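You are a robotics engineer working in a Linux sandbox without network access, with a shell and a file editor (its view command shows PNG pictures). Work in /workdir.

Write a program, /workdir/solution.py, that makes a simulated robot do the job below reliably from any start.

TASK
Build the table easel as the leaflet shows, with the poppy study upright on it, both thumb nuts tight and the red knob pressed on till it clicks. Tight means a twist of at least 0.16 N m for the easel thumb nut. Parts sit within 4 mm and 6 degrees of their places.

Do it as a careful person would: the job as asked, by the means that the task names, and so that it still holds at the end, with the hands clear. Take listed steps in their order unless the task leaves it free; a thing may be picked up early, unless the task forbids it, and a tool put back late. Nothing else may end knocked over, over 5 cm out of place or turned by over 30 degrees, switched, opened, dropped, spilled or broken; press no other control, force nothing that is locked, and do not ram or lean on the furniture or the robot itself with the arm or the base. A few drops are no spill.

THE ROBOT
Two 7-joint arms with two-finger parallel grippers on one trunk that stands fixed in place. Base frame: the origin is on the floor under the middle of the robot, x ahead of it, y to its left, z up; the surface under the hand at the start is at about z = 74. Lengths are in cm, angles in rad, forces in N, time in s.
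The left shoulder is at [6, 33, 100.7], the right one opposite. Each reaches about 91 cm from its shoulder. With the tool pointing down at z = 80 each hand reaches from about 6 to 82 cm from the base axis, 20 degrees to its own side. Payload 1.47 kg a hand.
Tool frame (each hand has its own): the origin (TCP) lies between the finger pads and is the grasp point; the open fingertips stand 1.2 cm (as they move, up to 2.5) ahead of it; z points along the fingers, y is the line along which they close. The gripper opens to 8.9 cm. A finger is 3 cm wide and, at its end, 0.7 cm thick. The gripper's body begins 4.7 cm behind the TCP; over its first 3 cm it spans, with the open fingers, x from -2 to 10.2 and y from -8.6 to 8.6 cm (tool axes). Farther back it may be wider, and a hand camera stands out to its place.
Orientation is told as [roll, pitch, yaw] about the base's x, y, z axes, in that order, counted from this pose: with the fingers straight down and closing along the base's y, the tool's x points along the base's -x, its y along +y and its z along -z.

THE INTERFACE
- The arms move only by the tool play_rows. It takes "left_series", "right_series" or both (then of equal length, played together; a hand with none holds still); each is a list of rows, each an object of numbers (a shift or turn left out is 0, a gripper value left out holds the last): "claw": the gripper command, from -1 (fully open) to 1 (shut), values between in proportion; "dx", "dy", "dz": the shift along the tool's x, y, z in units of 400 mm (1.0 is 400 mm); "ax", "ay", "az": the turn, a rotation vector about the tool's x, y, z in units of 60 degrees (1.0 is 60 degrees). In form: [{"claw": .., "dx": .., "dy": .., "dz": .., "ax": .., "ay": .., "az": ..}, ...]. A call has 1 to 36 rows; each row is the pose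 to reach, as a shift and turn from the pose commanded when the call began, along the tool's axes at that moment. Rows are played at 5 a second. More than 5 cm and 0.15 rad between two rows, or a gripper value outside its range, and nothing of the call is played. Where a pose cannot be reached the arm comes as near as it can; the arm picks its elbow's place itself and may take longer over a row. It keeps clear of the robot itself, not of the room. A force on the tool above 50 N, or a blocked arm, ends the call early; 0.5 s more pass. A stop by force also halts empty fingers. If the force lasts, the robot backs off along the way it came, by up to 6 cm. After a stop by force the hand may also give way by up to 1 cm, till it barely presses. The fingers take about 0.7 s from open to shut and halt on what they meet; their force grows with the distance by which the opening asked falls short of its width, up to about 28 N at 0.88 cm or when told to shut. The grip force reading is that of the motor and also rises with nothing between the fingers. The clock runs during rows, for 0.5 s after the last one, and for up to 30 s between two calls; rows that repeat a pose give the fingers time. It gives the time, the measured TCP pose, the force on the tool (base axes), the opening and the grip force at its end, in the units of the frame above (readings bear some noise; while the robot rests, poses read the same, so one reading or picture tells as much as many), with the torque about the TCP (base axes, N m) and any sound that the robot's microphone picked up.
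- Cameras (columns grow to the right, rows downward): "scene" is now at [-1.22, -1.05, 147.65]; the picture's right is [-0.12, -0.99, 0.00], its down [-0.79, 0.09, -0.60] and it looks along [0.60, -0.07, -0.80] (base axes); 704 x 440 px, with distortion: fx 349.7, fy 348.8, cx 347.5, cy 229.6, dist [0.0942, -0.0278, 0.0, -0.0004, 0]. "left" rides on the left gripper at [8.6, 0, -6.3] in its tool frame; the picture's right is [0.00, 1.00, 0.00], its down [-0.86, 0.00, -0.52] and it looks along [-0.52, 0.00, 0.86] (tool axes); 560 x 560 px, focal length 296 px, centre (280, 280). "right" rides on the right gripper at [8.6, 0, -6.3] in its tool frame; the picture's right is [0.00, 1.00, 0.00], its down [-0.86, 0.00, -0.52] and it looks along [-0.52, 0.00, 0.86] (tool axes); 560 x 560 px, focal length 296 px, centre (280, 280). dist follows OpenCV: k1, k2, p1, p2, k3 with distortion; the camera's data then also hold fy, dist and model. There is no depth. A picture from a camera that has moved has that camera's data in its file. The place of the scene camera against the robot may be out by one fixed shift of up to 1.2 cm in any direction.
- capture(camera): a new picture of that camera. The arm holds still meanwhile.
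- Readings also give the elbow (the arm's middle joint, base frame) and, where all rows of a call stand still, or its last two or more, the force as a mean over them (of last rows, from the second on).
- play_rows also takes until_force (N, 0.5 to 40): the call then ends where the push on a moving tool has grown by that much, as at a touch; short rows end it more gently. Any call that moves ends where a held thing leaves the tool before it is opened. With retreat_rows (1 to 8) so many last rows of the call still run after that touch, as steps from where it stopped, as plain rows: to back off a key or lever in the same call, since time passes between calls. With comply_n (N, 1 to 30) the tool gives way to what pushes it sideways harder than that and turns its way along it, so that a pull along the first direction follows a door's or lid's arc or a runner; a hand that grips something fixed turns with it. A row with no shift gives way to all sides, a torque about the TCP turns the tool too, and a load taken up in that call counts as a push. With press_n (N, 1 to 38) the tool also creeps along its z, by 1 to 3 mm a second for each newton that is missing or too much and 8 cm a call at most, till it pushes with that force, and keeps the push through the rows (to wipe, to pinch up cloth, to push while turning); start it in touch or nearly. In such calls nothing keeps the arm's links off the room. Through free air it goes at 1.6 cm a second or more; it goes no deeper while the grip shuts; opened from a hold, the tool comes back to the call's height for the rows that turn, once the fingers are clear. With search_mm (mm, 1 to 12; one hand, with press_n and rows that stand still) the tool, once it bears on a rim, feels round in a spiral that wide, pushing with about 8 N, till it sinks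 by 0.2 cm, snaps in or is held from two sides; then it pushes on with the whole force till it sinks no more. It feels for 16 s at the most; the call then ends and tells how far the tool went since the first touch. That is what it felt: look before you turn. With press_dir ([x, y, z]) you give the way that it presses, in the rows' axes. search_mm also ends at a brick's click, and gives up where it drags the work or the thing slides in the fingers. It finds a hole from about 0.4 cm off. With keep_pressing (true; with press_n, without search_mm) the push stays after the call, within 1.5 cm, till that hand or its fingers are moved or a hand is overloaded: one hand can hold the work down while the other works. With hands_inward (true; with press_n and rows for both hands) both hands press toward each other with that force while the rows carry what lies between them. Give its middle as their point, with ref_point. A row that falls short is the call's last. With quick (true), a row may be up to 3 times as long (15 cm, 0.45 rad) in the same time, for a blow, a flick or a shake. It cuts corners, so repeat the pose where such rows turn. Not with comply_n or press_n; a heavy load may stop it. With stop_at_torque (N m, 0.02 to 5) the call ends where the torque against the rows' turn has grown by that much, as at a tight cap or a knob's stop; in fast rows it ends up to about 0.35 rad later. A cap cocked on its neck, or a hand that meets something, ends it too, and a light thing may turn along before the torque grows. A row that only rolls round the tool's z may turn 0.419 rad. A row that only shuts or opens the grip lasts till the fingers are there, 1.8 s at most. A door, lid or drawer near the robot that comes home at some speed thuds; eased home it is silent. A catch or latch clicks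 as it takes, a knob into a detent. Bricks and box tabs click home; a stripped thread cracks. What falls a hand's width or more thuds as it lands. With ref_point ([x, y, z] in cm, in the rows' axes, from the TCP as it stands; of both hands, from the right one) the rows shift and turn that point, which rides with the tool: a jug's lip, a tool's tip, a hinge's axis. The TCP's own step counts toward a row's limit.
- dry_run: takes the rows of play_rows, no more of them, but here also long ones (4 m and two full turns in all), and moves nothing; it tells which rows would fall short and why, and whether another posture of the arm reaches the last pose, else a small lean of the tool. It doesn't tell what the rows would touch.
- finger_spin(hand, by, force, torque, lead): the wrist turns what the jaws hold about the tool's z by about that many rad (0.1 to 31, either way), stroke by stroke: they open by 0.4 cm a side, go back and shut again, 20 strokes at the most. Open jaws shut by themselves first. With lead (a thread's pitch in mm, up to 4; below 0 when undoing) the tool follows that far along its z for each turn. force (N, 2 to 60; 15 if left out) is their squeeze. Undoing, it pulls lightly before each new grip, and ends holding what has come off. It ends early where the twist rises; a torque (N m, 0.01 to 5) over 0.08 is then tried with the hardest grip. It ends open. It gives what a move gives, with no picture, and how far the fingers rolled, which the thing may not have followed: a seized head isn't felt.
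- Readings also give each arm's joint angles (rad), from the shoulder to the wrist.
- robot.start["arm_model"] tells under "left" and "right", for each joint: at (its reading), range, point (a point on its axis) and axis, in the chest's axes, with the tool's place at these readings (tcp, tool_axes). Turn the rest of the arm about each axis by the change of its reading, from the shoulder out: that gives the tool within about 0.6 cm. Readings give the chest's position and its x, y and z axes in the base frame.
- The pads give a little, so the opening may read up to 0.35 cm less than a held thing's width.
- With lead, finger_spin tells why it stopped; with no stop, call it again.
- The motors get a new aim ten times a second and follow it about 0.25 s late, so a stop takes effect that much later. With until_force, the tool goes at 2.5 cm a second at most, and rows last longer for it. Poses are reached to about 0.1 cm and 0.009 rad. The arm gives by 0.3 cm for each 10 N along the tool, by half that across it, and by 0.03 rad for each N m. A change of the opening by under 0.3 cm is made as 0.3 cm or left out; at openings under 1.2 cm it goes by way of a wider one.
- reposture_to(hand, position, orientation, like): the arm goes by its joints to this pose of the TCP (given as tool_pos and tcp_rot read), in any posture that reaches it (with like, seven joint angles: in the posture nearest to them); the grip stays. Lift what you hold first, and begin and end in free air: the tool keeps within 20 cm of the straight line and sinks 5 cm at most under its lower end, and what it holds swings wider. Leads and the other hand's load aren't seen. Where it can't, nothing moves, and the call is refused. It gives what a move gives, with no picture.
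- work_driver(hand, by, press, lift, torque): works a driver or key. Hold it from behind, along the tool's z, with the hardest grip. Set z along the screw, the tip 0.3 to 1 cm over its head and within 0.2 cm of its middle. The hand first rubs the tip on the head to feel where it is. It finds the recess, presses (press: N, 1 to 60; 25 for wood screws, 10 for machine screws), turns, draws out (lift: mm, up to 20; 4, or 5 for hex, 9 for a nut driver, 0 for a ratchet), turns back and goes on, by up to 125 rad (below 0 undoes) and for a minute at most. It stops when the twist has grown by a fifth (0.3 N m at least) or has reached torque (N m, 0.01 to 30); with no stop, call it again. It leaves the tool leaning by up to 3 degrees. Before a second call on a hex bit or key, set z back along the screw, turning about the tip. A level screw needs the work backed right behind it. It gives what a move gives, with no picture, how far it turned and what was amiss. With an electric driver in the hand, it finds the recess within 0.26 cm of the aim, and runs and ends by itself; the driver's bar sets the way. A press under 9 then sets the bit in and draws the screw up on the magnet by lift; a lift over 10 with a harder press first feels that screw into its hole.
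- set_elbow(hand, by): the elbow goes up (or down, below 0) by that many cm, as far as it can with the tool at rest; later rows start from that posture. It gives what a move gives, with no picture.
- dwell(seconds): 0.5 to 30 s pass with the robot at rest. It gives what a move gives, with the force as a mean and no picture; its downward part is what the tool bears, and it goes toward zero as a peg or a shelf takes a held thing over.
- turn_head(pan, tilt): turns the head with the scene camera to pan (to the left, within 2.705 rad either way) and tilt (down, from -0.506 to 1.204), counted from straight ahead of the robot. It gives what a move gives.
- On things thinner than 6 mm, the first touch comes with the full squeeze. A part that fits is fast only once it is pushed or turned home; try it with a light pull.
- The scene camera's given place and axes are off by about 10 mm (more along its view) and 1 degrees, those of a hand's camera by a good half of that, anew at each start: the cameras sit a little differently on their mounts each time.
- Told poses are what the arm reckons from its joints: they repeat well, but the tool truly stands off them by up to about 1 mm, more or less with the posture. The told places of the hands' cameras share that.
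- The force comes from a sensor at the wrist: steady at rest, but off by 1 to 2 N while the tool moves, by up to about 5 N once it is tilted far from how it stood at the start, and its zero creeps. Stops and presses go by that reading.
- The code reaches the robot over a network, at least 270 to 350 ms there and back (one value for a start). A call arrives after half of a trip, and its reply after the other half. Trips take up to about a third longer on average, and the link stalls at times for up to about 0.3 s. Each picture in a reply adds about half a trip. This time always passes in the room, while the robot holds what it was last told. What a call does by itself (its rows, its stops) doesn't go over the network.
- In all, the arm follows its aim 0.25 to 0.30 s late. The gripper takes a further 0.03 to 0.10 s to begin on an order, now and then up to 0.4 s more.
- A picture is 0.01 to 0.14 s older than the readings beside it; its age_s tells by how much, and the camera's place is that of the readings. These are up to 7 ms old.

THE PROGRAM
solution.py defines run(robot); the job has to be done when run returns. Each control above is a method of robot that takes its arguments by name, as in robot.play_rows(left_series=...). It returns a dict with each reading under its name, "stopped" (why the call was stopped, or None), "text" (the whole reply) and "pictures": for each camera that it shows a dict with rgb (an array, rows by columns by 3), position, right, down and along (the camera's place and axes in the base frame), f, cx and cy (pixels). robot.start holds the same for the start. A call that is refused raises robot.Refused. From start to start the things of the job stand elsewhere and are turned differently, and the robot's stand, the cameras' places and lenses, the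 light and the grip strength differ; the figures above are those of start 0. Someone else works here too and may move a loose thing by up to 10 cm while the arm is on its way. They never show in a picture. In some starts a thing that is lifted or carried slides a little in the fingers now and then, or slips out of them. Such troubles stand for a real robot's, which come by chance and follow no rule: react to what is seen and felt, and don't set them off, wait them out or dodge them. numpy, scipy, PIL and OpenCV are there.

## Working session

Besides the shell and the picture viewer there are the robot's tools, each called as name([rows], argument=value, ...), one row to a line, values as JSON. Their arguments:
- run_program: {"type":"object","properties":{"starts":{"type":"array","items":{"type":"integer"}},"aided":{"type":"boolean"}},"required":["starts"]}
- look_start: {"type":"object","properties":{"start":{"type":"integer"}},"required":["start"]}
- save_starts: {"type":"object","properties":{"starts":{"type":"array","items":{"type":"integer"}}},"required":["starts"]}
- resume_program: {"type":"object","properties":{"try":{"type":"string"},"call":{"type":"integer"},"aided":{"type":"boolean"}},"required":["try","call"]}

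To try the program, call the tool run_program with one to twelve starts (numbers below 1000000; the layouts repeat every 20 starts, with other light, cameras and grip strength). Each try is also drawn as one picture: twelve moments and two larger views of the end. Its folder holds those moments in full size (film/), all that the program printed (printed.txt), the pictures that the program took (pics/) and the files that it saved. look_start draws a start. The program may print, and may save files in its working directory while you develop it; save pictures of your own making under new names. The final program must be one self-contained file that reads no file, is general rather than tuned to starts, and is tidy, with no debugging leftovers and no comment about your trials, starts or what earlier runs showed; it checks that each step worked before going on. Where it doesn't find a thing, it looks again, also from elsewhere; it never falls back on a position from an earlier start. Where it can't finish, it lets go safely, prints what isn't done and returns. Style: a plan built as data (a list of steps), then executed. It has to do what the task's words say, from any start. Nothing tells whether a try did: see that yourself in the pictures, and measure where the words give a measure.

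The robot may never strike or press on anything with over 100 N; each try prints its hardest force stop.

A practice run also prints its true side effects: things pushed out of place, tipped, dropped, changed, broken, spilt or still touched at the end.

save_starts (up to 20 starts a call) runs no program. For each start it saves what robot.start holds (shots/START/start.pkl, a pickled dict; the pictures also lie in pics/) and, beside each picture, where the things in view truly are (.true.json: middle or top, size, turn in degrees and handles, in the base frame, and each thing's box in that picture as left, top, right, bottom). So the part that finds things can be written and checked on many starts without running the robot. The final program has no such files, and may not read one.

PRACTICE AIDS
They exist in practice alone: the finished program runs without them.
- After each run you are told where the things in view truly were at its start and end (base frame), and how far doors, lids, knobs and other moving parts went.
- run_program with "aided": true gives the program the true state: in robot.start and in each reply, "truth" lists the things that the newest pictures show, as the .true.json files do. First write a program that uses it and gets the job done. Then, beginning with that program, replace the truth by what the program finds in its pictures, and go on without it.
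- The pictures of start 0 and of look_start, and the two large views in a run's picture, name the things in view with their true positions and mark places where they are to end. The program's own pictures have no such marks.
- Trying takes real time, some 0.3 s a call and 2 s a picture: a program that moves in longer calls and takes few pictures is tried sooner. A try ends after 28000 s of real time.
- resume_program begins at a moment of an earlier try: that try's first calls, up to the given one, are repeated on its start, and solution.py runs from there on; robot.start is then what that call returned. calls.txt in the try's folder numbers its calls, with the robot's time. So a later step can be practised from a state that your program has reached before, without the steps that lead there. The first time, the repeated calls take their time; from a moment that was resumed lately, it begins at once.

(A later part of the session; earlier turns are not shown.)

```bash
cd /workdir && python3 - <<'E'
import glob,re
for f in sorted(glob.glob('runs/0[12]*/dbg.txt')):
    t=open(f).read()
    if '019' not in f and '020' not in f and '018' not in f: continue
    for m in re.finditer(r'==== STEP (\w+ pin)\n(.*?)(?:STATE|GAVE|\Z)',t,re.S):
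        s=m.group(2)
        ev=[]
        for l in s.split('\n'):
            if 'pushed' in l and '-0.450' not in l: ev.append(l.split('pushed')[1].split('of')[0].strip()[:4])
            elif 'seating' in l: ev.append('S:'+l.split('seating')[1].strip().replace(' ',','))
            elif 'viewpoints' in l: ev.append('V:'+l.split('[')[1].split()[0][:4] if '[]' not in l else 'V:none')
            elif 'seated' in l: ev.append('E:'+l.split('share')[1].split()[0][:4])
            elif 'TROUBLE' in l: ev.append('T')
        print(f[5:16],m.group(1)[0],' '.join(ev)[:170])
E
```

```text
019_start40 r S:right,1.040,[0,-6.400,0] V:1.32 0.23 0.63 2.92 3.34 E:0.81
019_start40 l S:left,2.000,[0,-6.400,0] V:1.79 0.66 2.90 3.38 E:0.87
019_start41 r S:left,2.970,[0,-6.400,0] V:3.38 0.62 2.86 3.34 E:0.80
019_start41 l S:left,2.460,[0,-6.400,0] V:3.46 0.56 2.93 3.33 E:0.84
019_start43 r S:left,2.020,[0,-6.400,0] V:3.41 0.59 2.90 3.34 E:0.63 V:8.20 E:0.73 V:6.18 E:0.81
019_start43 l S:left,1.930,[0,-6.400,0] V:1.79 0.55 2.93 3.36 E:0.81
019_start44 r S:right,1.030,[0,-6.400,0] V:1.35 0.58 2.92 3.42 E:0.90
019_start44 l S:right,1.150,[0,-6.400,0] V:1.61 0.30 0.31 0.21 0.16 0.24 0.21 0.62 2.94 3.38 E:0.88
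019_start45 r S:left,3.100,[0,-6.400,0] V:3.12 0.61 2.93 3.37 E:0.79
019_start45 l S:left,2.220,[0,-6.400,0] V:1.67 0.42 0.55 2.85 3.28 E:0.85
019_start46 r S:right,0.900,[0,-6.400,0] V:1.43 0.61 2.94 3.37 E:0.78
019_start46 l S:right,1.140,[0,-6.400,0] V:1.96 0.25 0.37 2.86 3.37 E:0.87
019_start47 r S:right,1.010,[0,-6.400,0] V:1.37 0.62 2.91 3.38 E:0.89
019_start47 l S:right,1.190,[0,-6.400,0] V:1.8 0.68 2.96 3.41 E:0.81
019_start48 r S:left,2.060,[0,-6.400,0] V:3.12 0.64 2.88 3.43 E:0.85
019_start48 l S:left,2.010,[0,-6.400,0] V:1.72 0.38 0.41 2.95 3.43 E:0.33 V:8.14 E:0.34 V:6.00 E:0.21 T T T T T
019_start49 r S:right,0.910,[0,-6.400,0] V:1.38 0.39 0.69 2.89 3.34 E:0.90
019_start49 l S:right,0.890,[0,-6.400,0] V:1.94 0.56 2.87 3.35 E:0.75
019_start50 r S:right,1.060,[0,-6.400,0] V:1.34 0.60 2.90 3.39 E:0.86
019_start50 l S:left,2.030,[0,-6.400,0] V:1.68 0.34 0.66 2.87 3.26 E:0.77
019_start51 r S:left,1.960,[0,-6.400,0] V:3.4] 0.57 2.93 3.47 E:0.69 V:9.89 E:0.68 V:5.48 E:0.75
019_start51 l S:left,2.100,[0,-6.400,0] V:1.93 0.24 0.76 2.86 3.38 E:0.78
020_start52 r S:left,2.550,[0,-6.400,0] V:4.09 0.07 0.08 0.12 0.19 0.29 0.31 0.35 0.39 1.08 2.71 3.32 E:0.20 V:13.8 E:0.42 V:9.60 E:0.40
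020_start52 l S:left,1.290,[0,-6.400,0] V:2.41 0.56 2.95 3.38 E:0.87
020_start53 r S:right,0.920,[0,-6.400,0] V:1.93 0.64 2.91 3.34 E:0.85
020_start53 l S:right,1.070,[0,-6.400,0] V:1.74 0.28 0.67 2.87 3.34 E:0.70 V:8.15 E:0.81
020_start54 r S:right,0.970,[0,-6.400,0] V:1.41 0.65 2.95 3.35 E:0.84 V:8.78 E:0.80 V:9.90 E:0.84 T S:right,0.890,[0,-6.400,0] V:1.69 0.40 0.85 3.09 3.42 E:0.79
020_start54 l S:right,1.040,[0,-6.400,0] V:1.96 0.57 2.92 3.40 E:0.89
020_start55 r S:right,1.010,[0,-6.400,0] V:1.44 0.56 2.90 3.32 E:0.90
020_start55 l S:left,1.890,[0,-6.400,0] V:1.72 0.55 2.88 3.36 E:0.74 V:9.32 E:0.78
020_start56 r S:right,1.140,[0,-6.400,0] V:1.43 0.59 2.92 3.41 E:0.74 V:8.03 E:0.85
020_start56 l S:right,1.050,[0,-6.400,0] V:2.02 0.61 2.92 3.39 E:0.88
020_start57 r S:left,2.140,[0,-6.400,0] V:2.65 0.60 2.92 3.43 E:0.88
020_start57 l S:left,2.120,[0,-6.400,0] V:1.84 0.67 2.87 3.43 E:0.82
020_start58 r S:right,1.180,[0,-6.400,0] V:1.45 0.57 2.90 3.36 E:0.90
020_start58 l S:left,2.150,[0,-6.400,0] V:1.58 0.62 2.90 3.44 E:0.87
020_start59 r S:right,1.010,[0,-6.400,0] V:1.43 0.61 2.89 3.40 E:1.00
020_start59 l S:left,2.330,[0,-6.400,0] V:4.08 0.65 2.91 3.43 E:0.80
020_start60 r S:right,1.160,[0,-6.400,0] V:1.41 0.57 2.91 3.45 E:0.81
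020_start60 l S:left,1.820,[0,-6.400,0] V:1.67 0.30 0.64 2.92 3.35 E:0.85
020_start61 r S:right,0.970,[0,-6.400,0] T S:right,1.750,[0,-6.400,0] V:2.21 0.28 0.36 2.88 3.31 E:0.77
020_start61 l T T T T T T
020_start62 r S:right,1.330,[0,-6.400,0] V:1.36 0.37 0.66 2.84 3.33 E:0.84
020_start62 l S:left,2.730,[0,-6.400,0] V:3.60 0.65 2.88 3.44 E:0.78
020_start63 r T T T T T T
```

```bash
cd /workdir && cat > w5.py <<'E'
from rp import *
rows=[r for r in pickle.load(open('v/swings.pkl','rb')) if not(r['ok'] and r['text'])]
st=load(0); L={s:Linkage(st,s) for s in('left','right')}
A=[]
for r in rows:
    l=L[r['side']]; T,p,_=l.forward(r['like'][None]); d=abs(r['q1']-r['like']).max() if r['ok'] else -1
    A.append((d,*r['like'],T[0,2,2],r['dev'],r['sink'],r['go'][-1],r['gt'][-1],abs(r['like']-r['q0']).max(),r['dt']))
    if d>.3: print(r['run'],r['n'],r['side'],round(d,2),'like',r['like'].round(2),'got',r['q1'].round(2),'tz',T[0,2,2].round(2),'P',T[0,:3,3].round(0),'go',r['go'][-1].round(1),'gt',r['gt'][-1].round(1),'dev',r['dev'].round(0))
A=np.array(A); ok=A[:,0]>=0
print(len(A),'refused',(~ok).sum())
for lo,hi in((-2,-1.3),(-1.3,-1.2),(-1.2,-1.1),(-1.1,-1.0),(-1,-.8),(-.8,0)):
    m=(A[:,6]>lo)&(A[:,6]<=hi)&ok; print('q5',lo,hi,m.sum(),'bad',(A[m,0]>.3).sum(),'tz<-.2',(A[m,8]<-.2).sum(),'bad',((A[m,0]>.3)&(A[m,8]<-.2)).sum())
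for lo,hi in((-2,-1.1),(-1.1,-1),(-1,-.9),(-.9,-.8),(-.8,-.6)):
    m=(A[:,2]>lo)&(A[:,2]<=hi)&ok; print('q1',lo,hi,m.sum(),'bad',(A[m,0]>.3).sum())
for lo,hi in((0,5),(5,8),(8,10),(10,12),(12,15),(15,18),(18,22),(22,99)):
    m=(A[:,9]>=lo)&(A[:,9]<hi); print('dev',lo,hi,m.sum(),'refused',(~ok&m).sum(),'dt/span',np.percentile(A[m&ok,-1]/(A[m&ok,-2]+1),[50,90,99]).round(2))
for lo,hi in((-1,1),(1,3),(3,5),(5,99)):
    m=(A[:,10]>=lo)&(A[:,10]<hi); print('sink',lo,hi,m.sum(),'refused',(~ok&m).sum())
for r in rows:
    if not r['ok'] and r['dev']<10: print('ref',r['run'],r['n'],r['like'].round(2),round(r['dev'],1),round(r['sink'],1),r['go'].min().round(1),r['gt'].min().round(1),r['text'][:50])
E
python3 w5.py 2>&1 | cut -c1-230
```

```text
016_start25 566 right 0.37 like [ 0.57  0.02 -0.01  1.54  0.01  1.34  0.44] got [ 0.21  0.02  0.37  1.54 -0.    1.33  0.44] tz -0.97 P [ 51.  -4. 116.] go 20.0 gt 14.7 dev 8.0
016_start30 256 right 0.31 like [ 0.83 -0.    0.03  1.9   0.04  1.04 -0.68] got [ 0.52  0.    0.34  1.89  0.04  1.04 -0.68] tz -0.98 P [ 40.   7. 104.] go 17.3 gt 10.2 dev 1.0
016_start39 330 left 0.88 like [ 0.4   0.35 -0.04  2.45 -0.71 -1.17  0.81] got [ 1.18  0.56 -0.92  2.4  -0.67 -1.39  1.16] tz -0.15 P [ 50.  -1. 100.] go 6.9 gt 16.9 dev 23.0
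019_start41 349 left 2.1 like [-0.6  -1.09 -0.04  2.3  -0.36  0.81  0.13] got [-1.96 -0.76  0.22  1.76 -2.17 -1.25  2.22] tz -0.4 P [ 28.  56. 135.] go 20.0 gt 11.1 dev 4.0
019_start41 374 left 0.5 like [-0.25  0.9   0.44  1.94 -1.73 -1.28 -0.02] got [ 0.19  0.83 -0.06  1.94 -1.48 -1.6  -0.03] tz 0.01 P [46.  3. 95.] go 7.3 gt 20.0 dev 2.0
019_start41 501 left 1.44 like [-0.1   0.65  0.24  2.11 -1.44 -1.24 -0.33] got [-1.16  1.73  1.42  2.42 -0.99  0.2  -1.51] tz -0.11 P [49.  3. 97.] go 7.6 gt 20.0 dev 15.0
019_start46 273 left 0.63 like [ 1.84 -0.01 -0.6   2.56  1.37 -0.95 -0.64] got [ 1.21 -0.01  0.03  2.56  1.36 -0.94 -0.64] tz -0.4 P [ 41.   4. 102.] go 10.7 gt 2.2 dev 3.0
019_start47 359 left 1.42 like [ 0.29  0.62  0.06  2.25 -0.39 -1.22 -0.78] got [ 1.32  1.37 -1.35  2.15 -0.12 -1.5   0.44] tz -0.09 P [60.  3. 96.] go 3.5 gt 19.2 dev 1.0
019_start50 359 right 0.71 like [-0.23  0.59  0.19  2.38 -1.2  -1.23 -0.21] got [ 0.47  0.67 -0.52  2.34 -1.04 -1.57 -0.01] tz -0.17 P [ 51. -11.  93.] go 5.4 gt 18.2 dev 18.0
020_start53 457 left 1.72 like [-0.05  0.76  0.27  2.16 -0.93 -1.24  0.98] got [-0.96  1.67  1.44  2.44 -0.08 -0.44 -0.74] tz -0.04 P [56.  3. 94.] go 5.1 gt 20.0 dev 24.0
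020_start54 197 left 0.3 like [ 0.73  0.03 -0.18  2.48  0.8   0.4   1.72] got [0.43 0.03 0.12 2.48 0.79 0.39 1.74] tz -0.9 P [45.  7. 85.] go 9.0 gt 14.8 dev 0.0
020_start55 27 right 0.37 like [-0.09 -0.03 -0.08  1.6   0.11  0.94 -0.54] got [ 0.28 -0.03 -0.44  1.61  0.1   0.94 -0.53] tz -0.81 P [ 65. -41. 122.] go 20.0 gt 20.0 dev 9.0
020_start57 439 right 1.72 like [-0.34  0.76  0.41  2.21 -1.18 -1.26  0.31] got [-1.23  1.71  1.45  2.53 -0.13 -0.22 -1.41] tz 0.03 P [55. -9. 97.] go 4.7 gt 20.0 dev 25.0
020_start58 473 right 2.52 like [-0.38  0.78  0.44  2.27 -1.01 -1.27 -0.5 ] got [ 1.93 -1.73 -1.75  2.54 -0.25 -0.4  -2.02] tz 0.03 P [ 57. -11.  95.] go 7.0 gt 19.4 dev 23.0
020_start59 486 left 2.04 like [ 1.23  0.47 -0.13  2.4   0.89 -1.25 -0.57] got [-0.82 -1.49  1.55  2.62 -0.15 -0.55  1.22] tz -0.1 P [47. -3. 99.] go 7.2 gt 4.5 dev 11.0
020_start62 528 left 2.5 like [-0.23  0.74  0.43  2.18 -1.41 -1.27 -0.27] got [ 2.   -1.5  -1.55  2.51  0.78  0.1  -2.78] tz 0.02 P [46.  2. 97.] go 3.8 gt 20.0 dev 29.0
3906 refused 97
q5 -2 -1.3 12 bad 0 tz<-.2 5 bad 0
q5 -1.3 -1.2 42 bad 9 tz<-.2 27 bad 0
q5 -1.2 -1.1 45 bad 1 tz<-.2 42 bad 0
q5 -1.1 -1.0 20 bad 0 tz<-.2 18 bad 0
q5 -1 -0.8 41 bad 1 tz<-.2 38 bad 1
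q5 -0.8 0 175 bad 0 tz<-.2 157 bad 0
q1 -2 -1.1 5 bad 0
q1 -1.1 -1 7 bad 1
q1 -1 -0.9 1 bad 0
q1 -0.9 -0.8 4 bad 0
q1 -0.8 -0.6 385 bad 0
dev 0 5 3050 refused 49 dt/span [1.29 2.01 5.07]
dev 5 8 419 refused 9 dt/span [1.41 1.87 2.9 ]
dev 8 10 138 refused 7 dt/span [1.44 1.77 2.09]
dev 10 12 81 refused 1 dt/span [1.35 1.72 2.26]
dev 12 15 94 refused 13 dt/span [1.46 6.24 7.58]
dev 15 18 49 refused 9 dt/span [1.24 1.8  6.23]
dev 18 22 28 refused 4 dt/span [1.32 1.62 2.73]
dev 22 99 47 refused 5 dt/span [1.27 1.67 1.73]
sink -1 1 3828 refused 96
sink 1 3 62 refused 1
sink 3 5 12 refused 0
sink 5 99 4 refused 0
ref 016_start25 65 [ 0.08  0.56  0.16  1.63  1.31  1.33 -2.16] 3.3 0.0 6.8 18.6 it found no way there; nothing moved
ref 016_start28 91 [ 0.15  0.38  0.1   1.88  1.25  1.48 -2.27] 4.7 0.0 7.1 20.0 it found no way there; nothing moved
ref 016_start28 284 [ 0.56  0.26  0.05  1.46 -1.09 -0.43  0.67] 5.2 0.0 20.0 17.3 it found no way there; nothing moved
ref 016_start30 202 [ 0.43  0.01  0.06  2.48  0.87 -0.31  1.33] 6.6 0.0 8.1 14.3 it found no way there; nothing moved
ref 016_start30 203 [ 0.39 -0.12  0.12  2.62  0.08  0.01 -0.27] 1.7 0.0 8.1 14.3 it found no way there; nothing moved
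ref 016_start30 206 [ 0.43  0.01  0.06  2.48  0.87 -0.31  1.33] 1.8 0.0 9.3 14.9 it found no way there; nothing moved
ref 016_start30 208 [ 0.43  0.01  0.06  2.48  0.87 -0.31  1.33] 0.3 0.0 10.0 15.0 it found no way there; nothing moved
ref 016_start35 96 [ 0.03  0.01  0.12  2.21 -1.55 -0.56  0.52] 4.2 0.0 20.0 18.0 it found no way there; nothing moved
ref 016_start37 298 [ 0.59  0.83 -0.02  0.52 -0.    1.6  -1.17] 0.9 0.0 20.0 20.0 it found no way there; nothing moved
ref 016_start37 301 [ 1.05  1.17 -0.04  0.55 -0.08  1.36 -2.1 ] 2.6 0.0 -0.3 15.9 it found no way there; nothing moved
ref 016_start39 84 [ 0.24  0.13 -0.04  2.26 -0.68 -0.36  0.36] 7.5 0.0 20.0 17.9 it found no way there; nothing moved
ref 016_start39 183 [-0.33 -0.04  0.3   1.99 -0.7   0.13  0.2 ] 9.5 0.0 8.9 7.7 it found no way there; nothing moved
ref 016_start39 184 [-0.54 -0.41  0.42  2.25 -1.28 -0.32 -0.31] 2.2 0.0 8.4 7.7 it found no way there; nothing moved
ref 016_start39 187 [-0.33 -0.04  0.3   1.99 -0.7   0.13  0.2 ] 2.8 0.0 17.3 14.8 it found no way there; nothing moved
ref 016_start39 280 [ 0.61  0.14 -0.13  1.81 -1.52 -0.48  0.47] 4.9 0.0 20.0 16.3 it found no way there; nothing moved
ref 019_start40 93 [ 0.05  0.48  0.12  1.75  1.21  1.52 -2.23] 3.9 0.0 20.0 20.0 it found no way there; nothing moved
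ref 019_start40 214 [ 0.39 -0.05 -0.01  2.51  0.09 -0.16  0.5 ] 3.6 0.0 9.4 15.4 it found no way there; nothing moved
ref 019_start40 216 [ 0.39 -0.05 -0.01  2.51  0.09 -0.16  0.5 ] 0.9 0.0 10.1 15.9 it found no way there; nothing moved
ref 019_start40 219 [ 0.35  0.57  0.05  2.31  0.19 -0.62  1.86] 1.3 0.0 11.2 16.3 it found no way there; nothing moved
ref 019_start41 110 [ 0.44  0.52  0.12  2.46 -0.68 -1.14  0.06] 6.6 0.0 10.5 13.6 it found no way there; nothing moved
ref 019_start41 527 [ 0.08  0.32  0.03  2.01  0.49  1.23 -2.48] 2.2 0.0 13.8 19.0 it found no way there; nothing moved
ref 019_start43 38 [ 0.18  0.57  0.18  1.63  1.45  1.11 -2.13] 5.0 0.0 7.1 17.4 it found no way there; nothing moved
ref 019_start43 259 [ 0.24  0.53 -0.03  1.4  -1.73 -1.31  1.26] 7.6 0.0 10.1 20.0 it found no way there; nothing moved
ref 019_start44 261 [0.01 0.   0.03 2.11 0.75 0.89 0.77] 4.9 0.0 16.3 18.5 it found no way there; nothing moved
ref 019_start45 550 [ 1.54  0.08 -0.26  2.38  1.5  -1.35  0.87] 3.4 0.7 4.1 1.0 it found no way there; nothing moved
ref 019_start46 93 [ 0.14  0.23  0.04  2.18 -1.23 -0.41  0.47] 3.3 0.0 9.9 18.3 it found no way there; nothing moved
ref 019_start46 235 [ 0.85 -0.12 -0.58  1.91  1.17  0.1   1.37] 4.2 0.0 11.3 14.6 it found no way there; nothing moved
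ref 019_start46 237 [ 0.85 -0.12 -0.58  1.91  1.17  0.1   1.37] 0.5 0.0 14.7 19.1 it found no way there; nothing moved
ref 019_start46 274 [ 1.81  1.1  -0.43  2.25  1.36 -1.23 -0.22] 1.7 0.0 7.3 -5.5 it found no way there; nothing moved
ref 019_start46 276 [ 1.81  1.1  -0.43  2.25  1.36 -1.23 -0.22] 0.9 0.0 7.1 -5.5 it found no way there; nothing moved
ref 019_start46 278 [ 1.81  1.1  -0.43  2.25  1.36 -1.23 -0.22] 0.3 0.0 7.1 -5.5 it found no way there; nothing moved
ref 019_start46 335 [ 0.28  0.28 -0.02  1.84 -1.48 -0.88  1.06] 5.5 0.0 9.2 18.5 it found no way there; nothing moved
ref 019_start47 80 [ 0.12  0.56  0.18  1.64  1.41  1.18 -2.15] 3.5 0.0 20.0 20.0 it found no way there; nothing moved
ref 019_start47 107 [-0.02  0.35 -0.03  1.91 -1.56 -0.54  0.48] 9.0 0.0 20.0 17.1 it found no way there; nothing moved
ref 019_start47 109 [-0.02  0.35 -0.03  1.91 -1.56 -0.54  0.48] 3.9 0.0 20.0 20.0 it found no way there; nothing moved
ref 019_start47 208 [ 0.19  0.51 -0.01  1.85  0.62  0.78  1.35] 9.2 0.0 10.4 16.4 it found no way there; nothing moved
ref 019_start47 209 [0.19 0.12 0.05 1.94 1.18 0.32 1.14] 2.4 0.0 20.0 16.4 it found no way there; nothing moved
ref 019_start47 483 [-0.08  0.55  0.08  1.74  0.64  1.36 -2.4 ] 9.8 1.4 6.6 20.0 it found no way there; nothing moved
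ref 019_start48 86 [ 0.15  0.38  0.1   1.89  1.26  1.48 -2.27] 4.2 0.0 20.0 18.1 it found no way there; nothing moved
ref 019_start49 321 [0.19 0.39 0.08 2.06 0.68 0.56 1.57] 9.9 0.0 10.3 12.2 it found no way there; nothing moved
ref 019_start49 322 [ 0.01 -0.04  0.23  2.09  1.23  0.15  1.55] 2.5 0.0 20.0 12.2 it found no way there; nothing moved
ref 019_start49 349 [-0.21 -0.36  0.06  2.27  1.52  0.28  1.32] 6.3 0.0 14.9 15.9 it found no way there; nothing moved
ref 019_start50 85 [ 0.1   0.53  0.14  1.67  1.21  1.5  -2.2 ] 3.9 0.0 20.0 20.0 it found no way there; nothing moved
ref 019_start51 114 [ 0.11  0.27  0.04  2.11 -1.35 -0.59  0.65] 3.9 0.0 20.0 18.2 it found no way there; nothing moved
ref 020_start53 94 [ 0.14  0.6   0.18  1.58  1.32  1.28 -2.13] 3.7 0.0 20.0 18.1 it found no way there; nothing moved
ref 020_start54 350 [-0.08  0.33 -0.06  2.02 -1.69 -1.04  0.74] 4.5 0.0 20.0 20.0 it found no way there; nothing moved
ref 020_start55 92 [ 0.32  0.72 -0.01  1.01 -1.38 -0.47  0.74] 4.3 0.0 20.0 20.0 it found no way there; nothing moved
ref 020_start55 209 [-0.4   0.07  0.49  2.06 -1.09  0.3   0.65] 8.7 0.0 8.4 11.6 it found no way there; nothing moved
ref 020_start55 211 [-0.4   0.07  0.49  2.06 -1.09  0.3   0.65] 2.9 0.0 9.4 17.4 it found no way there; nothing moved
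ref 020_start55 212 [-0.54 -0.09  0.61  2.21 -1.43  0.05  0.38] 0.7 0.0 9.4 17.4 it found no way there; nothing moved
ref 020_start55 297 [ 0.09  0.42  0.    1.58 -1.73 -1.31  1.2 ] 6.8 0.0 20.0 20.0 it found no way there; nothing moved
ref 020_start55 298 [ 0.17  0.43  0.01  1.62 -1.27 -0.68  0.98] 2.0 0.0 20.0 20.0 it found no way there; nothing moved
ref 020_start56 140 [-0.36 -0.04  0.01  2.56 -1.39 -0.75  0.28] 3.3 0.0 20.0 19.0 it found no way there; nothing moved
ref 020_start56 142 [-0.36 -0.04  0.01  2.56 -1.39 -0.75  0.28] 1.2 0.0 20.0 20.0 it found no way there; nothing moved
ref 020_start56 528 [ 0.33  0.44 -0.12  0.8  -0.1   1.24 -0.86] 3.5 0.0 20.0 20.0 it found no way there; nothing moved
ref 020_start57 492 [ 0.26  0.3  -0.07  2.21 -1.91 -0.41  1.34] 3.8 0.0 3.3 18.3 it found no way there; nothing moved
ref 020_start58 196 [0.17 0.86 0.03 1.21 0.35 1.34 1.99] 4.1 0.0 11.6 18.4 it found no way there; nothing moved
ref 020_start59 53 [ 0.32  1.08 -0.18  1.3  -1.31 -1.17  0.82] 9.0 0.0 20.0 19.0 it found no way there; nothing moved
ref 020_start59 162 [-0.38  0.01  0.4   2.12 -0.83  0.31  0.14] 5.5 0.0 8.2 10.2 it found no way there; nothing moved
ref 020_start59 163 [-0.61 -0.31  0.58  2.48 -1.47 -0.12 -0.43] 1.8 0.0 7.9 10.2 it found no way there; nothing moved
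ref 020_start59 165 [-0.61 -0.31  0.58  2.48 -1.47 -0.12 -0.43] 0.4 0.0 7.9 14.6 it found no way there; nothing moved
ref 020_start59 167 [-0.38  0.01  0.4   2.12 -0.83  0.31  0.14] 2.2 0.0 10.9 16.6 it found no way there; nothing moved
ref 020_start62 188 [ 0.52 -0.43 -0.21  2.61  0.53  0.61  0.3 ] 1.9 0.0 9.3 13.3 it found no way there; nothing moved
ref 020_start63 67 [ 0.1   0.24  0.02  2.07 -0.73 -0.41  0.29] 4.4 0.0 20.0 18.5 it found no way there; nothing moved
ref 020_start63 332 [ 0.34 -0.33 -0.11  2.34 -2.05 -0.23 -0.05] 3.3 0.0 20.0 13.0 it found no way there; nothing moved
```

```bash
cd /workdir && cat >> w5.py <<'E'
print('-----')
for r in sorted(rows,key=lambda r:r['like'][5]):
    if r['like'][5]<-1.12 and r['ok'] and abs(r['like'][6])<1.1:
        l=L[r['side']]; T,p,_=l.forward(r['like'][None]); d=abs(r['q1']-r['like']).max()
        print('X',r['run'],r['side'][0],round(d,2),r['like'].round(2),T[0,2,2].round(2),T[0,:3,3].round(0),'wrist',p[0,5].round(0),'elbow',p[0,3].round(0))
E
python3 w5.py 2>&1 | grep "^X" | cut -c1-200
```

```text
X 019_start45 l 0.05 [ 1.4  -0.36 -0.22  2.66  1.56 -1.48  0.69] -0.13 [ 39.  23. 115.] wrist [ 16.  10. 113.] elbow [  6.  39. 130.]
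X 019_start43 l 0.04 [ 0.16  0.09  0.34  2.64  0.25 -1.42 -0.01] 0.25 [ 53.  15. 115.] wrist [ 31.  19. 101.] elbow [ 13.  30. 129.]
X 019_start43 l 0.01 [ 0.33  0.31  0.31  2.3  -0.2  -1.41  0.09] 0.38 [ 51.  -4. 119.] wrist [ 37.  11. 102.] elbow [ 18.  27. 127.]
X 020_start54 l 0.03 [ 0.68  0.78 -0.15  2.5   0.29 -1.37  0.55] -0.29 [55. 13. 83.] wrist [30. 20. 83.] elbow [ 25.  18. 118.]
X 019_start45 l 0.05 [ 1.54  0.08 -0.26  2.38  1.5  -1.35  0.87] -0.11 [ 41.   7. 111.] wrist [ 16.  -1. 108.] elbow [  8.  26. 129.]
X 019_start46 l 0.01 [ 1.68 -0.03 -0.38  2.4   1.35 -1.32 -0.58] -0.03 [ 40.   4. 116.] wrist [ 15.   0. 111.] elbow [  7.  29. 130.]
X 019_start43 l 0.01 [-0.01  0.84  0.34  2.14 -0.6  -1.31  0.11] 0.04 [61.  4. 94.] wrist [43. 21. 86.] elbow [ 31.  31. 117.]
X 020_start56 l 0.02 [ 1.64  0.97 -0.41  2.41  0.72 -1.29 -0.07] -0.19 [38. -9. 82.] wrist [17.  7. 80.] elbow [  6.   6. 113.]
X 019_start50 l 0.01 [ 0.15  1.08 -0.18  0.97 -1.74 -1.28  0.56] -0.42 [64.  4. 94.] wrist [ 68.  29. 102.] elbow [ 34.  30. 110.]
X 019_start41 l 0.5 [-0.25  0.9   0.44  1.94 -1.73 -1.28 -0.02] 0.01 [46.  3. 95.] wrist [50. 27. 88.] elbow [ 32.  37. 115.]
X 019_start45 l 0.04 [ 1.56  0.5  -0.33  2.34  1.39 -1.28  0.62] -0.07 [ 43.   2. 100.] wrist [18. -2. 94.] elbow [  8.  15. 124.]
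X 020_start52 l 0.04 [ 0.11  0.22 -0.16  2.34 -0.91 -1.27  0.12] 0.05 [ 57.  14. 112.] wrist [ 43.  34. 104.] elbow [ 17.  33. 128.]
X 020_start58 r 2.52 [-0.38  0.78  0.44  2.27 -1.01 -1.27 -0.5 ] 0.03 [ 57. -11.  95.] wrist [ 42. -30.  87.] elbow [ 29. -40. 118.]
X 020_start62 l 2.5 [-0.23  0.74  0.43  2.18 -1.41 -1.27 -0.27] 0.02 [46.  2. 97.] wrist [45. 26. 89.] elbow [ 29.  36. 119.]
X 020_start52 l 0.01 [ 0.05  0.81  0.31  2.46 -0.9  -1.27  0.25] -0.18 [43. -2. 86.] wrist [33. 22. 83.] elbow [ 31.  30. 117.]
X 019_start46 l 0.01 [-0.32  0.58  0.34  2.4  -1.45 -1.27 -0.18] -0.09 [44.  7. 96.] wrist [40. 32. 91.] elbow [ 26.  38. 122.]
X 020_start57 r 1.72 [-0.34  0.76  0.41  2.21 -1.18 -1.26  0.31] 0.03 [55. -9. 97.] wrist [ 44. -31.  88.] elbow [ 29. -39. 119.]
X 020_start61 l 0.01 [ 0.46  0.61  0.05  2.47 -1.58 -1.26 -0.29] -0.28 [20. -5. 88.] wrist [33. 18. 88.] elbow [ 25.  23. 122.]
X 020_start55 l 0.01 [ 0.26  1.2  -0.04  1.01 -1.62 -1.25  0.97] -0.26 [59. -6. 90.] wrist [66. 19. 92.] elbow [ 34.  26. 106.]
X 020_start59 l 2.04 [ 1.23  0.47 -0.13  2.4   0.89 -1.25 -0.57] -0.1 [47. -3. 99.] wrist [22.  2. 94.] elbow [ 13.  16. 125.]
X 016_start39 l 0.03 [ 0.14  0.79 -0.14  1.73 -1.3  -1.24  0.62] -0.2 [62.  6. 96.] wrist [57. 31. 95.] elbow [ 30.  30. 118.]
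X 019_start41 l 1.44 [-0.1   0.65  0.24  2.11 -1.44 -1.24 -0.33] -0.11 [49.  3. 97.] wrist [48. 28. 92.] elbow [ 28.  34. 121.]
X 020_start53 l 1.72 [-0.05  0.76  0.27  2.16 -0.93 -1.24  0.98] -0.04 [56.  3. 94.] wrist [44. 25. 88.] elbow [ 30.  33. 118.]
X 019_start43 l 0.02 [ 0.24  0.83  0.01  1.42 -1.64 -1.24  0.93] -0.25 [ 54.  -6. 100.] wrist [ 61.  19. 101.] elbow [ 30.  27. 117.]
X 019_start43 l 0.02 [ 0.24  0.82  0.01  1.43 -1.64 -1.24  0.93] -0.25 [ 54.  -6. 100.] wrist [ 61.  19. 101.] elbow [ 30.  27. 117.]
X 019_start50 r 0.71 [-0.23  0.59  0.19  2.38 -1.2  -1.23 -0.21] -0.17 [ 51. -11.  93.] wrist [ 40. -34.  90.] elbow [ 26. -37. 122.]
X 020_start55 l 0.01 [ 0.23  0.74  0.03  1.59 -1.63 -1.23  0.85] -0.25 [ 51.  -5. 100.] wrist [ 58.  20. 101.] elbow [ 29.  28. 119.]
X 019_start50 l 0.01 [ 0.21  1.2  -0.18  0.79 -1.72 -1.23  0.64] -0.42 [65. -0. 92.] wrist [ 69.  24. 100.] elbow [ 35.  28. 107.]
X 016_start25 r 0.01 [-0.07  0.4   0.05  2.5  -0.98 -1.23  0.39] -0.18 [ 53. -13.  97.] wrist [ 38. -34.  94.] elbow [ 22. -34. 126.]
X 019_start47 l 1.42 [ 0.29  0.62  0.06  2.25 -0.39 -1.22 -0.78] -0.09 [60.  3. 96.] wrist [42. 20. 91.] elbow [ 26.  27. 121.]
X 019_start47 l 0.0 [ 0.16  0.77  0.07  1.88 -1.58 -1.21  0.51] -0.26 [47. -3. 92.] wrist [52. 23. 92.] elbow [ 30.  29. 118.]
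X 020_start61 l 0.02 [ 0.53  0.67  0.13  2.45 -1.44 -1.21 -0.33] -0.28 [18. -9. 87.] wrist [30. 14. 87.] elbow [ 25.  21. 120.]
X 019_start45 l 0.01 [ 0.12  0.67  0.03  1.73 -1.58 -1.21  0.78] -0.25 [ 54.  -0. 100.] wrist [ 57.  26. 100.] elbow [ 28.  30. 120.]
X 019_start51 l 0.02 [ 0.09  0.74  0.08  1.95 -1.54 -1.21  0.47] -0.25 [49.  0. 92.] wrist [51. 26. 91.] elbow [ 30.  31. 119.]
X 020_start62 l 0.02 [ 0.19  0.92 -0.01  1.54 -1.52 -1.21  0.71] -0.26 [57. -2. 92.] wrist [59. 23. 92.] elbow [ 32.  28. 114.]
X 019_start46 l 0.01 [ 0.04  0.78  0.16  2.3  -0.96 -1.21 -0.7 ] -0.23 [51.  3. 86.] wrist [40. 26. 84.] elbow [ 30.  31. 118.]
X 016_start31 l 0.02 [ 0.09  0.73  0.08  1.96 -1.53 -1.21  0.46] -0.26 [49.  0. 92.] wrist [51. 26. 91.] elbow [ 29.  30. 119.]
X 020_start56 l 0.02 [ 1.49  0.82 -0.09  2.21  1.53 -1.2   0.11] -0.29 [38. -1. 84.] wrist [12. -3. 84.] elbow [  8.   8. 117.]
X 016_start35 l 0.02 [ 0.16  0.62  0.11  2.23 -1.48 -1.2   0.31] -0.26 [40. -3. 92.] wrist [43. 23. 91.] elbow [ 27.  29. 122.]
X 019_start43 l 0.03 [ 0.25  0.82  0.05  1.89 -1.46 -1.2   0.45] -0.25 [47. -6. 90.] wrist [51. 20. 89.] elbow [ 30.  27. 117.]
X 020_start63 l 0.02 [ 0.25  0.76  0.04  1.9  -1.48 -1.19  0.5 ] -0.26 [47. -6. 92.] wrist [51. 20. 92.] elbow [ 29.  27. 118.]
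X 019_start40 r 0.0 [ 0.56  0.74  0.02  2.43  0.22 -1.19  0.01] -0.4 [55. -7. 82.] wrist [ 31. -16.  84.] elbow [ 26. -20. 119.]
X 020_start54 l 0.02 [-0.01  0.83 -0.    1.74 -1.46 -1.19  0.59] -0.26 [60.  8. 92.] wrist [56. 34. 92.] elbow [ 31.  33. 117.]
X 020_start60 r 0.02 [ 1.39  0.73 -0.04  2.36  1.34 -1.19  0.06] -0.34 [39. -0. 84.] wrist [13. -1. 85.] elbow [ 10. -10. 119.]
X 020_start55 l 0.03 [ 0.26  0.71  0.06  2.01 -1.44 -1.19  0.43] -0.26 [44. -6. 92.] wrist [48. 19. 91.] elbow [ 28.  27. 119.]
X 020_start52 l 0.01 [ 1.11  0.6   0.14  2.62  0.71 -1.18  0.32] -0.48 [36. -4. 82.] wrist [14.  8. 87.] elbow [ 15.  14. 122.]
X 020_start52 l 0.0 [-0.2   0.41  0.36  2.53 -0.93 -1.18  0.14] -0.14 [50.  6. 99.] wrist [37. 28. 94.] elbow [ 22.  34. 126.]
X 019_start45 l 0.0 [ 0.14  0.65  0.07  2.14 -1.38 -1.18  0.35] -0.26 [46. -1. 92.] wrist [46. 25. 91.] elbow [ 28.  30. 121.]
X 019_start46 l 0.03 [ 0.23  0.95 -0.1   1.48 -1.4  -1.18  0.75] -0.26 [61. -2. 92.] wrist [60. 24. 93.] elbow [ 32.  27. 114.]
X 020_start54 l 0.02 [-0.05  0.62  0.18  2.43 -1.18 -1.18  0.06] -0.25 [46.  4. 90.] wrist [38. 28. 89.] elbow [ 27.  33. 122.]
X 016_start28 r 0.0 [-0.03  0.55  0.04  1.97 -1.49 -1.17  0.65] -0.25 [ 55.  -7. 100.] wrist [ 52. -33. 100.] elbow [ 26. -33. 123.]
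X 019_start41 l 0.03 [ 0.11  0.58 -0.02  2.2  -1.26 -1.17  0.53] -0.27 [51.  4. 93.] wrist [46. 29. 93.] elbow [ 26.  31. 122.]
X 020_start62 l 0.01 [ 0.18  0.66  0.13  2.28 -1.27 -1.17  0.18] -0.26 [42. -4. 90.] wrist [41. 22. 89.] elbow [ 28.  28. 121.]
X 020_start52 l 0.02 [ 0.25  0.73 -0.03  2.25 -1.23 -1.17  0.48] -0.35 [45. -1. 85.] wrist [42. 25. 87.] elbow [ 29.  27. 119.]
X 016_start39 l 0.88 [ 0.4   0.35 -0.04  2.45 -0.71 -1.17  0.81] -0.15 [ 50.  -1. 100.] wrist [38. 21. 97.] elbow [ 20.  27. 126.]
X 016_start39 l 0.03 [ 0.19  0.87 -0.1   1.6  -1.26 -1.17  0.65] -0.2 [64.  2. 95.] wrist [59. 27. 94.] elbow [ 31.  29. 116.]
X 020_start59 l 0.03 [ 0.32  1.08 -0.18  1.3  -1.31 -1.17  0.82] -0.26 [63. -4. 90.] wrist [62. 21. 91.] elbow [ 33.  25. 110.]
X 016_start21 l 0.03 [ 0.37  0.61  0.19  2.43 -0.68 -1.16 -0.02] -0.25 [43. -8. 90.] wrist [33. 16. 89.] elbow [ 25.  24. 122.]
X 020_start52 l 0.04 [ 0.21  0.63 -0.15  2.34 -1.35 -1.16  0.13] -0.43 [45.  6. 85.] wrist [41. 31. 89.] elbow [ 27.  29. 121.]
X 020_start56 l 0.02 [ 0.07  0.53 -0.02  2.29 -1.09 -1.16  0.04] -0.25 [54.  8. 94.] wrist [43. 31. 93.] elbow [ 25.  32. 123.]
X 016_start28 r 0.04 [-0.07  0.67 -0.09  2.27 -1.29 -1.16 -0.26] -0.39 [ 53. -16.  86.] wrist [ 42. -39.  88.] elbow [ 28. -35. 120.]
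X 016_start28 r 0.03 [ 0.    0.71 -0.09  2.27 -1.46 -1.16 -0.26] -0.43 [ 47. -11.  83.] wrist [ 42. -36.  87.] elbow [ 29. -33. 120.]
X 019_start46 l 0.02 [ 1.65  0.82 -0.3   2.32  1.37 -1.16 -0.33] -0.19 [40. -1. 87.] wrist [14.  1. 84.] elbow [  6.   8. 117.]
X 020_start54 l 0.03 [-0.03  0.47  0.06  2.1  -1.44 -1.16  0.58] -0.25 [ 53.   6. 100.] wrist [ 49.  32. 100.] elbow [ 24.  33. 124.]
X 020_start52 l 0.05 [ 0.44  0.51  0.13  2.5  -0.71 -1.16  0.04] -0.27 [40. -8. 92.] wrist [32. 16. 91.] elbow [ 23.  24. 124.]
X 020_start56 l 0.02 [ 0.15  0.63  0.15  2.37 -1.03 -1.15  0.09] -0.26 [46. -2. 90.] wrist [39. 23. 89.] elbow [ 27.  29. 121.]
X 020_start61 l 0.03 [ 0.42  0.54  0.13  2.45 -0.69 -1.15  0.05] -0.26 [43. -8. 92.] wrist [34. 16. 91.] elbow [ 24.  24. 123.]
X 019_start46 l 0.03 [ 0.22  0.64 -0.02  1.87 -1.4  -1.14  0.65] -0.26 [53. -2. 98.] wrist [53. 23. 98.] elbow [ 27.  28. 121.]
X 019_start41 l 0.02 [ 0.44  0.52  0.12  2.46 -0.68 -1.14  0.06] -0.26 [42. -8. 92.] wrist [33. 16. 91.] elbow [ 23.  24. 123.]
X 019_start46 l 0.01 [ 0.27  0.62  0.06  2.22 -1.14 -1.14  0.27] -0.26 [46. -5. 92.] wrist [43. 21. 91.] elbow [ 27.  27. 121.]
X 019_start46 l 0.03 [ 0.25  0.63 -0.04  1.87 -1.38 -1.13  0.65] -0.26 [54. -3. 98.] wrist [53. 23. 98.] elbow [ 27.  28. 121.]
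X 019_start46 l 0.04 [ 0.23  0.63 -0.03  1.9  -1.37 -1.13  0.63] -0.26 [53. -3. 98.] wrist [53. 23. 98.] elbow [ 27.  28. 121.]
X 019_start45 r 0.02 [ 0.06  0.55 -0.04  2.18 -1.02 -1.12  0.7 ] -0.22 [ 60. -10.  96.] wrist [ 47. -32.  94.] elbow [ 26. -32. 123.]
X 020_start59 l 0.03 [ 0.33  0.78 -0.03  2.14 -0.88 -1.12  0.35] -0.31 [54. -2. 85.] wrist [44. 22. 86.] elbow [ 29.  25. 118.]
```

```bash
cd /workdir && grep -E "seated (ledge|.*nut|red knob).*share 0.[0-6]" runs/0[12]*/dbg.txt | cut -c1-170; python3 - <<'E'
import glob,re
for f in sorted(glob.glob('runs/0[12]*/dbg.txt')):
    t=open(f).read()
    if '019' not in f and '020' not in f and '018' not in f: continue
    for m in re.finditer(r'==== STEP (\w+ thumb nut)\n(.*?)(?:STATE|GAVE|\Z)',t,re.S):
        s=m.group(2)
        ev=[]
        for l in s.split('\n'):
            if 'pushed' in l and '-0.450' not in l: ev.append(l.split('pushed')[1].split('of')[0].strip()[:4])
            elif 'SPIN' in l: ev.append('spin:'+' '.join(l.split(']')[1].split()[:2]))
            elif 'finger_spin' in l: ev.append('"'+l.split('finger_spin')[1][:40]+'"')
            elif 'seated' in l: ev.append('E:'+l.split('share')[1].split()[0][:4])
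            elif 'TROUBLE' in l: ev.append('T')
        print(f[5:16],m.group(1)[0],' '.join(ev)[:260])
E
```

```text
runs/019_start41/dbg.txt: 515 1147.8 seated red knob [ 0.016 -0.001  0.075 -0.004  0.009  0.   ] share 0.678 0.500 True
runs/019_start41/dbg.txt: 516 1147.8 seated red knob [ 0.022  0.008  0.069  0.003  0.005 -0.   ] share 0.698 0.500 True
runs/019_start47/dbg.txt: 542 1224.1 seated red knob [-0.002  0.04   0.065 -0.004  0.005 -0.   ] share 0.680 0.500 True
runs/019_start47/dbg.txt: 543 1224.1 seated red knob [-0.007  0.053  0.082 -0.004  0.009 -0.   ] share 0.693 0.500 True
runs/019_start47/dbg.txt: 544 1224.1 seated red knob [-0.002  0.062  0.075 -0.004  0.007 -0.   ] share 0.665 0.500 True
runs/020_start52/dbg.txt: 484  933.6 seated ledge [ 0.058 -0.114 -0.283 -0.011  0.081  0.001] share 0.607 0.500 True
runs/020_start53/dbg.txt: 471  803.4 seated right thumb nut [-0.014 -0.16  -0.629 -0.002  0.003  0.   ] share 0.462 0.500 False
runs/020_start53/dbg.txt: 472  803.4 seated right thumb nut [ 0.092  0.138 -0.585 -0.007  0.004  0.   ] share 0.588 0.500 False
runs/020_start53/dbg.txt: 475  810.8 seated right thumb nut [-0.007 -0.194 -0.658 -0.     0.006  0.   ] share 0.415 0.500 False
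019_start41 r 0.38 " None force [-0.3  0.2  0.4] opening 3.5" spin:20.420 7 " the twist at the wrist rose to the torq" spin:17.837 8 E:0.77
019_start41 l 0.36 " None force [-0.2 -0.4  0.4] opening 3.5" spin:19.722 7 " the twist at the wrist rose to the torq" spin:18.396 8 E:0.80
019_start43 r 0.29 " None force [-0.1 -0.4 -0.1] opening 3.5" spin:21.118 7 " the twist at the wrist rose to the torq" spin:17.226 8 E:0.79
019_start43 l 0.29 " None force [-0.1 -0.3 -0.1] opening 3.5" spin:16.930 6 " None force [-0.2 -0.1 -0.3] opening 3.4" spin:18.850 7 " the twist at the wrist rose to the torq" spin:2.164 3 E:0.80
019_start44 r 0.41 " None force [-0.8 -0.3  0.2] opening 3.5" spin:19.024 7 " None force [-0.7 -0.1  0. ] opening 3.6" spin:15.708 6 " the twist at the wrist rose to the torq" spin:3.194 4 E:0.85
019_start44 l 0.32 " None force [-0.5 -0.2  0.3] opening 3.5" spin:20.420 7 " None force [-0.7  0.2  0.3] opening 3.4" spin:15.533 6 " the twist at the wrist rose to the torq" spin:1.484 3 E:0.77
019_start45 r 0.38 " None force [0.5 0.5 0.8] opening 3.560" spin:19.373 7 " the twist at the wrist rose to the torq" spin:18.239 8 E:0.79
019_start45 l 0.30 " None force [ 0.2  0.  -0.3] opening 3.4" spin:19.722 7 " the twist at the wrist rose to the torq" spin:18.239 8 E:0.76
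019_start46 r 0.39 " None force [ 0.1  0.2 -0.6] opening 3.5" spin:19.548 7 " the twist at the wrist rose to the torq" spin:17.872 8 E:0.78
019_start46 l 0.17 " None force [ 0.1  0.3 -1. ] opening 3.4" spin:20.769 7 " the twist at the wrist rose to the torq" spin:16.825 8 E:0.86
019_start47 r 0.38 " None force [0.3 1.6 0.7] opening 3.460" spin:19.373 7 " the twist at the wrist rose to the torq" spin:18.099 8 E:0.77
019_start47 l 0.39 " None force [0.3 1.6 0.6] opening 3.600" spin:15.708 6 " None force [0.5 1.4 0.1] opening 3.600" spin:15.708 6 " the twist at the wrist rose to the torq" spin:6.318 5 E:0.81
019_start50 r 0.46 " None force [-0.3  0.  -0.4] opening 3.5" spin:19.897 7 " the twist at the wrist rose to the torq" spin:18.029 8 E:0.76
019_start50 l 0.22 " None force [-0.2 -0.1 -0.3] opening 3.6" spin:17.104 6 " None force [-0.2  0.  -0.2] opening 3.4" spin:15.708 6 " the twist at the wrist rose to the torq" spin:5.184 4 E:0.82
020_start52 r 0.42 " None force [ 0.   0.1 -0.3] opening 3.5" spin:19.722 7 " the twist at the wrist rose to the torq" spin:17.925 8 E:0.96
020_start52 l 0.34 " None force [ 0.3 -0.5 -0.3] opening 3.4" spin:17.977 7 " None force [ 0.2 -0.2 -0.2] opening 3.4" spin:18.850 7 " the twist at the wrist rose to the torq" spin:0.942 2 E:0.95
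020_start53 r 0.69 " the grip shut on nothing force [-0.2 -0" spin:5.061 2 " the jaws are shut, and hold nothing for" spin:0.000 0 " the jaws are shut, and hold nothing for" spin:0.000 0 " the jaws are shut, and hold nothing for" spin:0.000 0 E:0.46 E:0.58 E:0.41
020_start55 r 0.36 " None force [ 0.6 -0.8 -0.3] opening 3.4" spin:19.548 7 " the twist at the wrist rose to the torq" spin:17.855 8 E:0.94
020_start55 l 0.38 " None force [ 0.6 -1.  -0.3] opening 3.6" spin:18.151 7 " None force [ 0.5 -0.7 -0.1] opening 3.4" spin:18.850 7 " the twist at the wrist rose to the torq" spin:0.942 2 E:0.96
020_start56 r 0.31 " None force [-0.7  0.6 -0.3] opening 3.4" spin:18.850 7 " None force [-0.9  0.2 -0.5] opening 3.4" spin:18.675 7 " the twist at the wrist rose to the torq" spin:0.175 2 E:0.92
020_start56 l 0.34 " None force [-1.   0.4 -0.2] opening 3.4" spin:18.500 7 " None force [-1.3  0.3  0.2] opening 3.4" spin:18.850 7 " the twist at the wrist rose to the torq" spin:0.175 2 E:0.92
020_start57 r 0.36 " None force [ 0.  -0.4 -0.3] opening 3.5" spin:19.897 7 " None force [ 0.1 -0.5 -0.1] opening 3.6" spin:15.533 6 " the twist at the wrist rose to the torq" spin:2.531 3 E:0.96
020_start57 l 0.33 " None force [ 0.3 -0.5 -0.2] opening 3.6" spin:17.628 7 " None force [ 0.3 -0.5  0. ] opening 3.6" spin:15.708 6 " the twist at the wrist rose to the torq" spin:4.520 4 E:0.96
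020_start58 r 0.50 " None force [-0.3 -0.2  0.1] opening 3.4" spin:19.024 7 " the twist at the wrist rose to the torq" spin:18.186 8 E:0.93
020_start58 l 0.35 " None force [ 0.   0.5 -0.6] opening 3.4" spin:17.977 7 " None force [ 0.4  0.6 -0.9] opening 3.4" spin:19.373 7 " the twist at the wrist rose to the torq" spin:0.768 2 E:0.96
020_start59 r 0.39 " None force [-0.4  0.1  0.7] opening 3.4" spin:19.722 7 " None force [0.  0.  0.7] opening 3.460" spin:15.533 6 " the twist at the wrist rose to the torq" spin:2.635 3 E:0.93
020_start59 l 0.43 " None force [-0.2 -0.6  0.6] opening 3.5" spin:19.897 7 " the twist at the wrist rose to the torq" spin:17.925 8 E:0.95
020_start60 r 0.40 " None force [0.2 0.  1.1] opening 3.560" spin:19.024 7 " None force [ 0.5 -0.5  0.6] opening 3.4" spin:18.675 7 " the twist at the wrist rose to the torq" spin:0.175 2 E:0.94
020_start60 l T T T T T T
020_start62 r T 0.29 " None force [-0.3  0.  -0.2] opening 3.5" spin:17.279 7 " None force [-0.1  0.1 -0.2] opening 3.5" spin:18.850 7 " the twist at the wrist rose to the torq" spin:1.798 3 E:0.91
020_start62 l 0.28 " None force [-0.3  0.  -0.3] opening 3.5" spin:17.453 7 " None force [ 0.   0.4 -0.6] opening 3.5" spin:18.850 7 " the twist at the wrist rose to the torq" spin:1.710 3 E:0.94
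```

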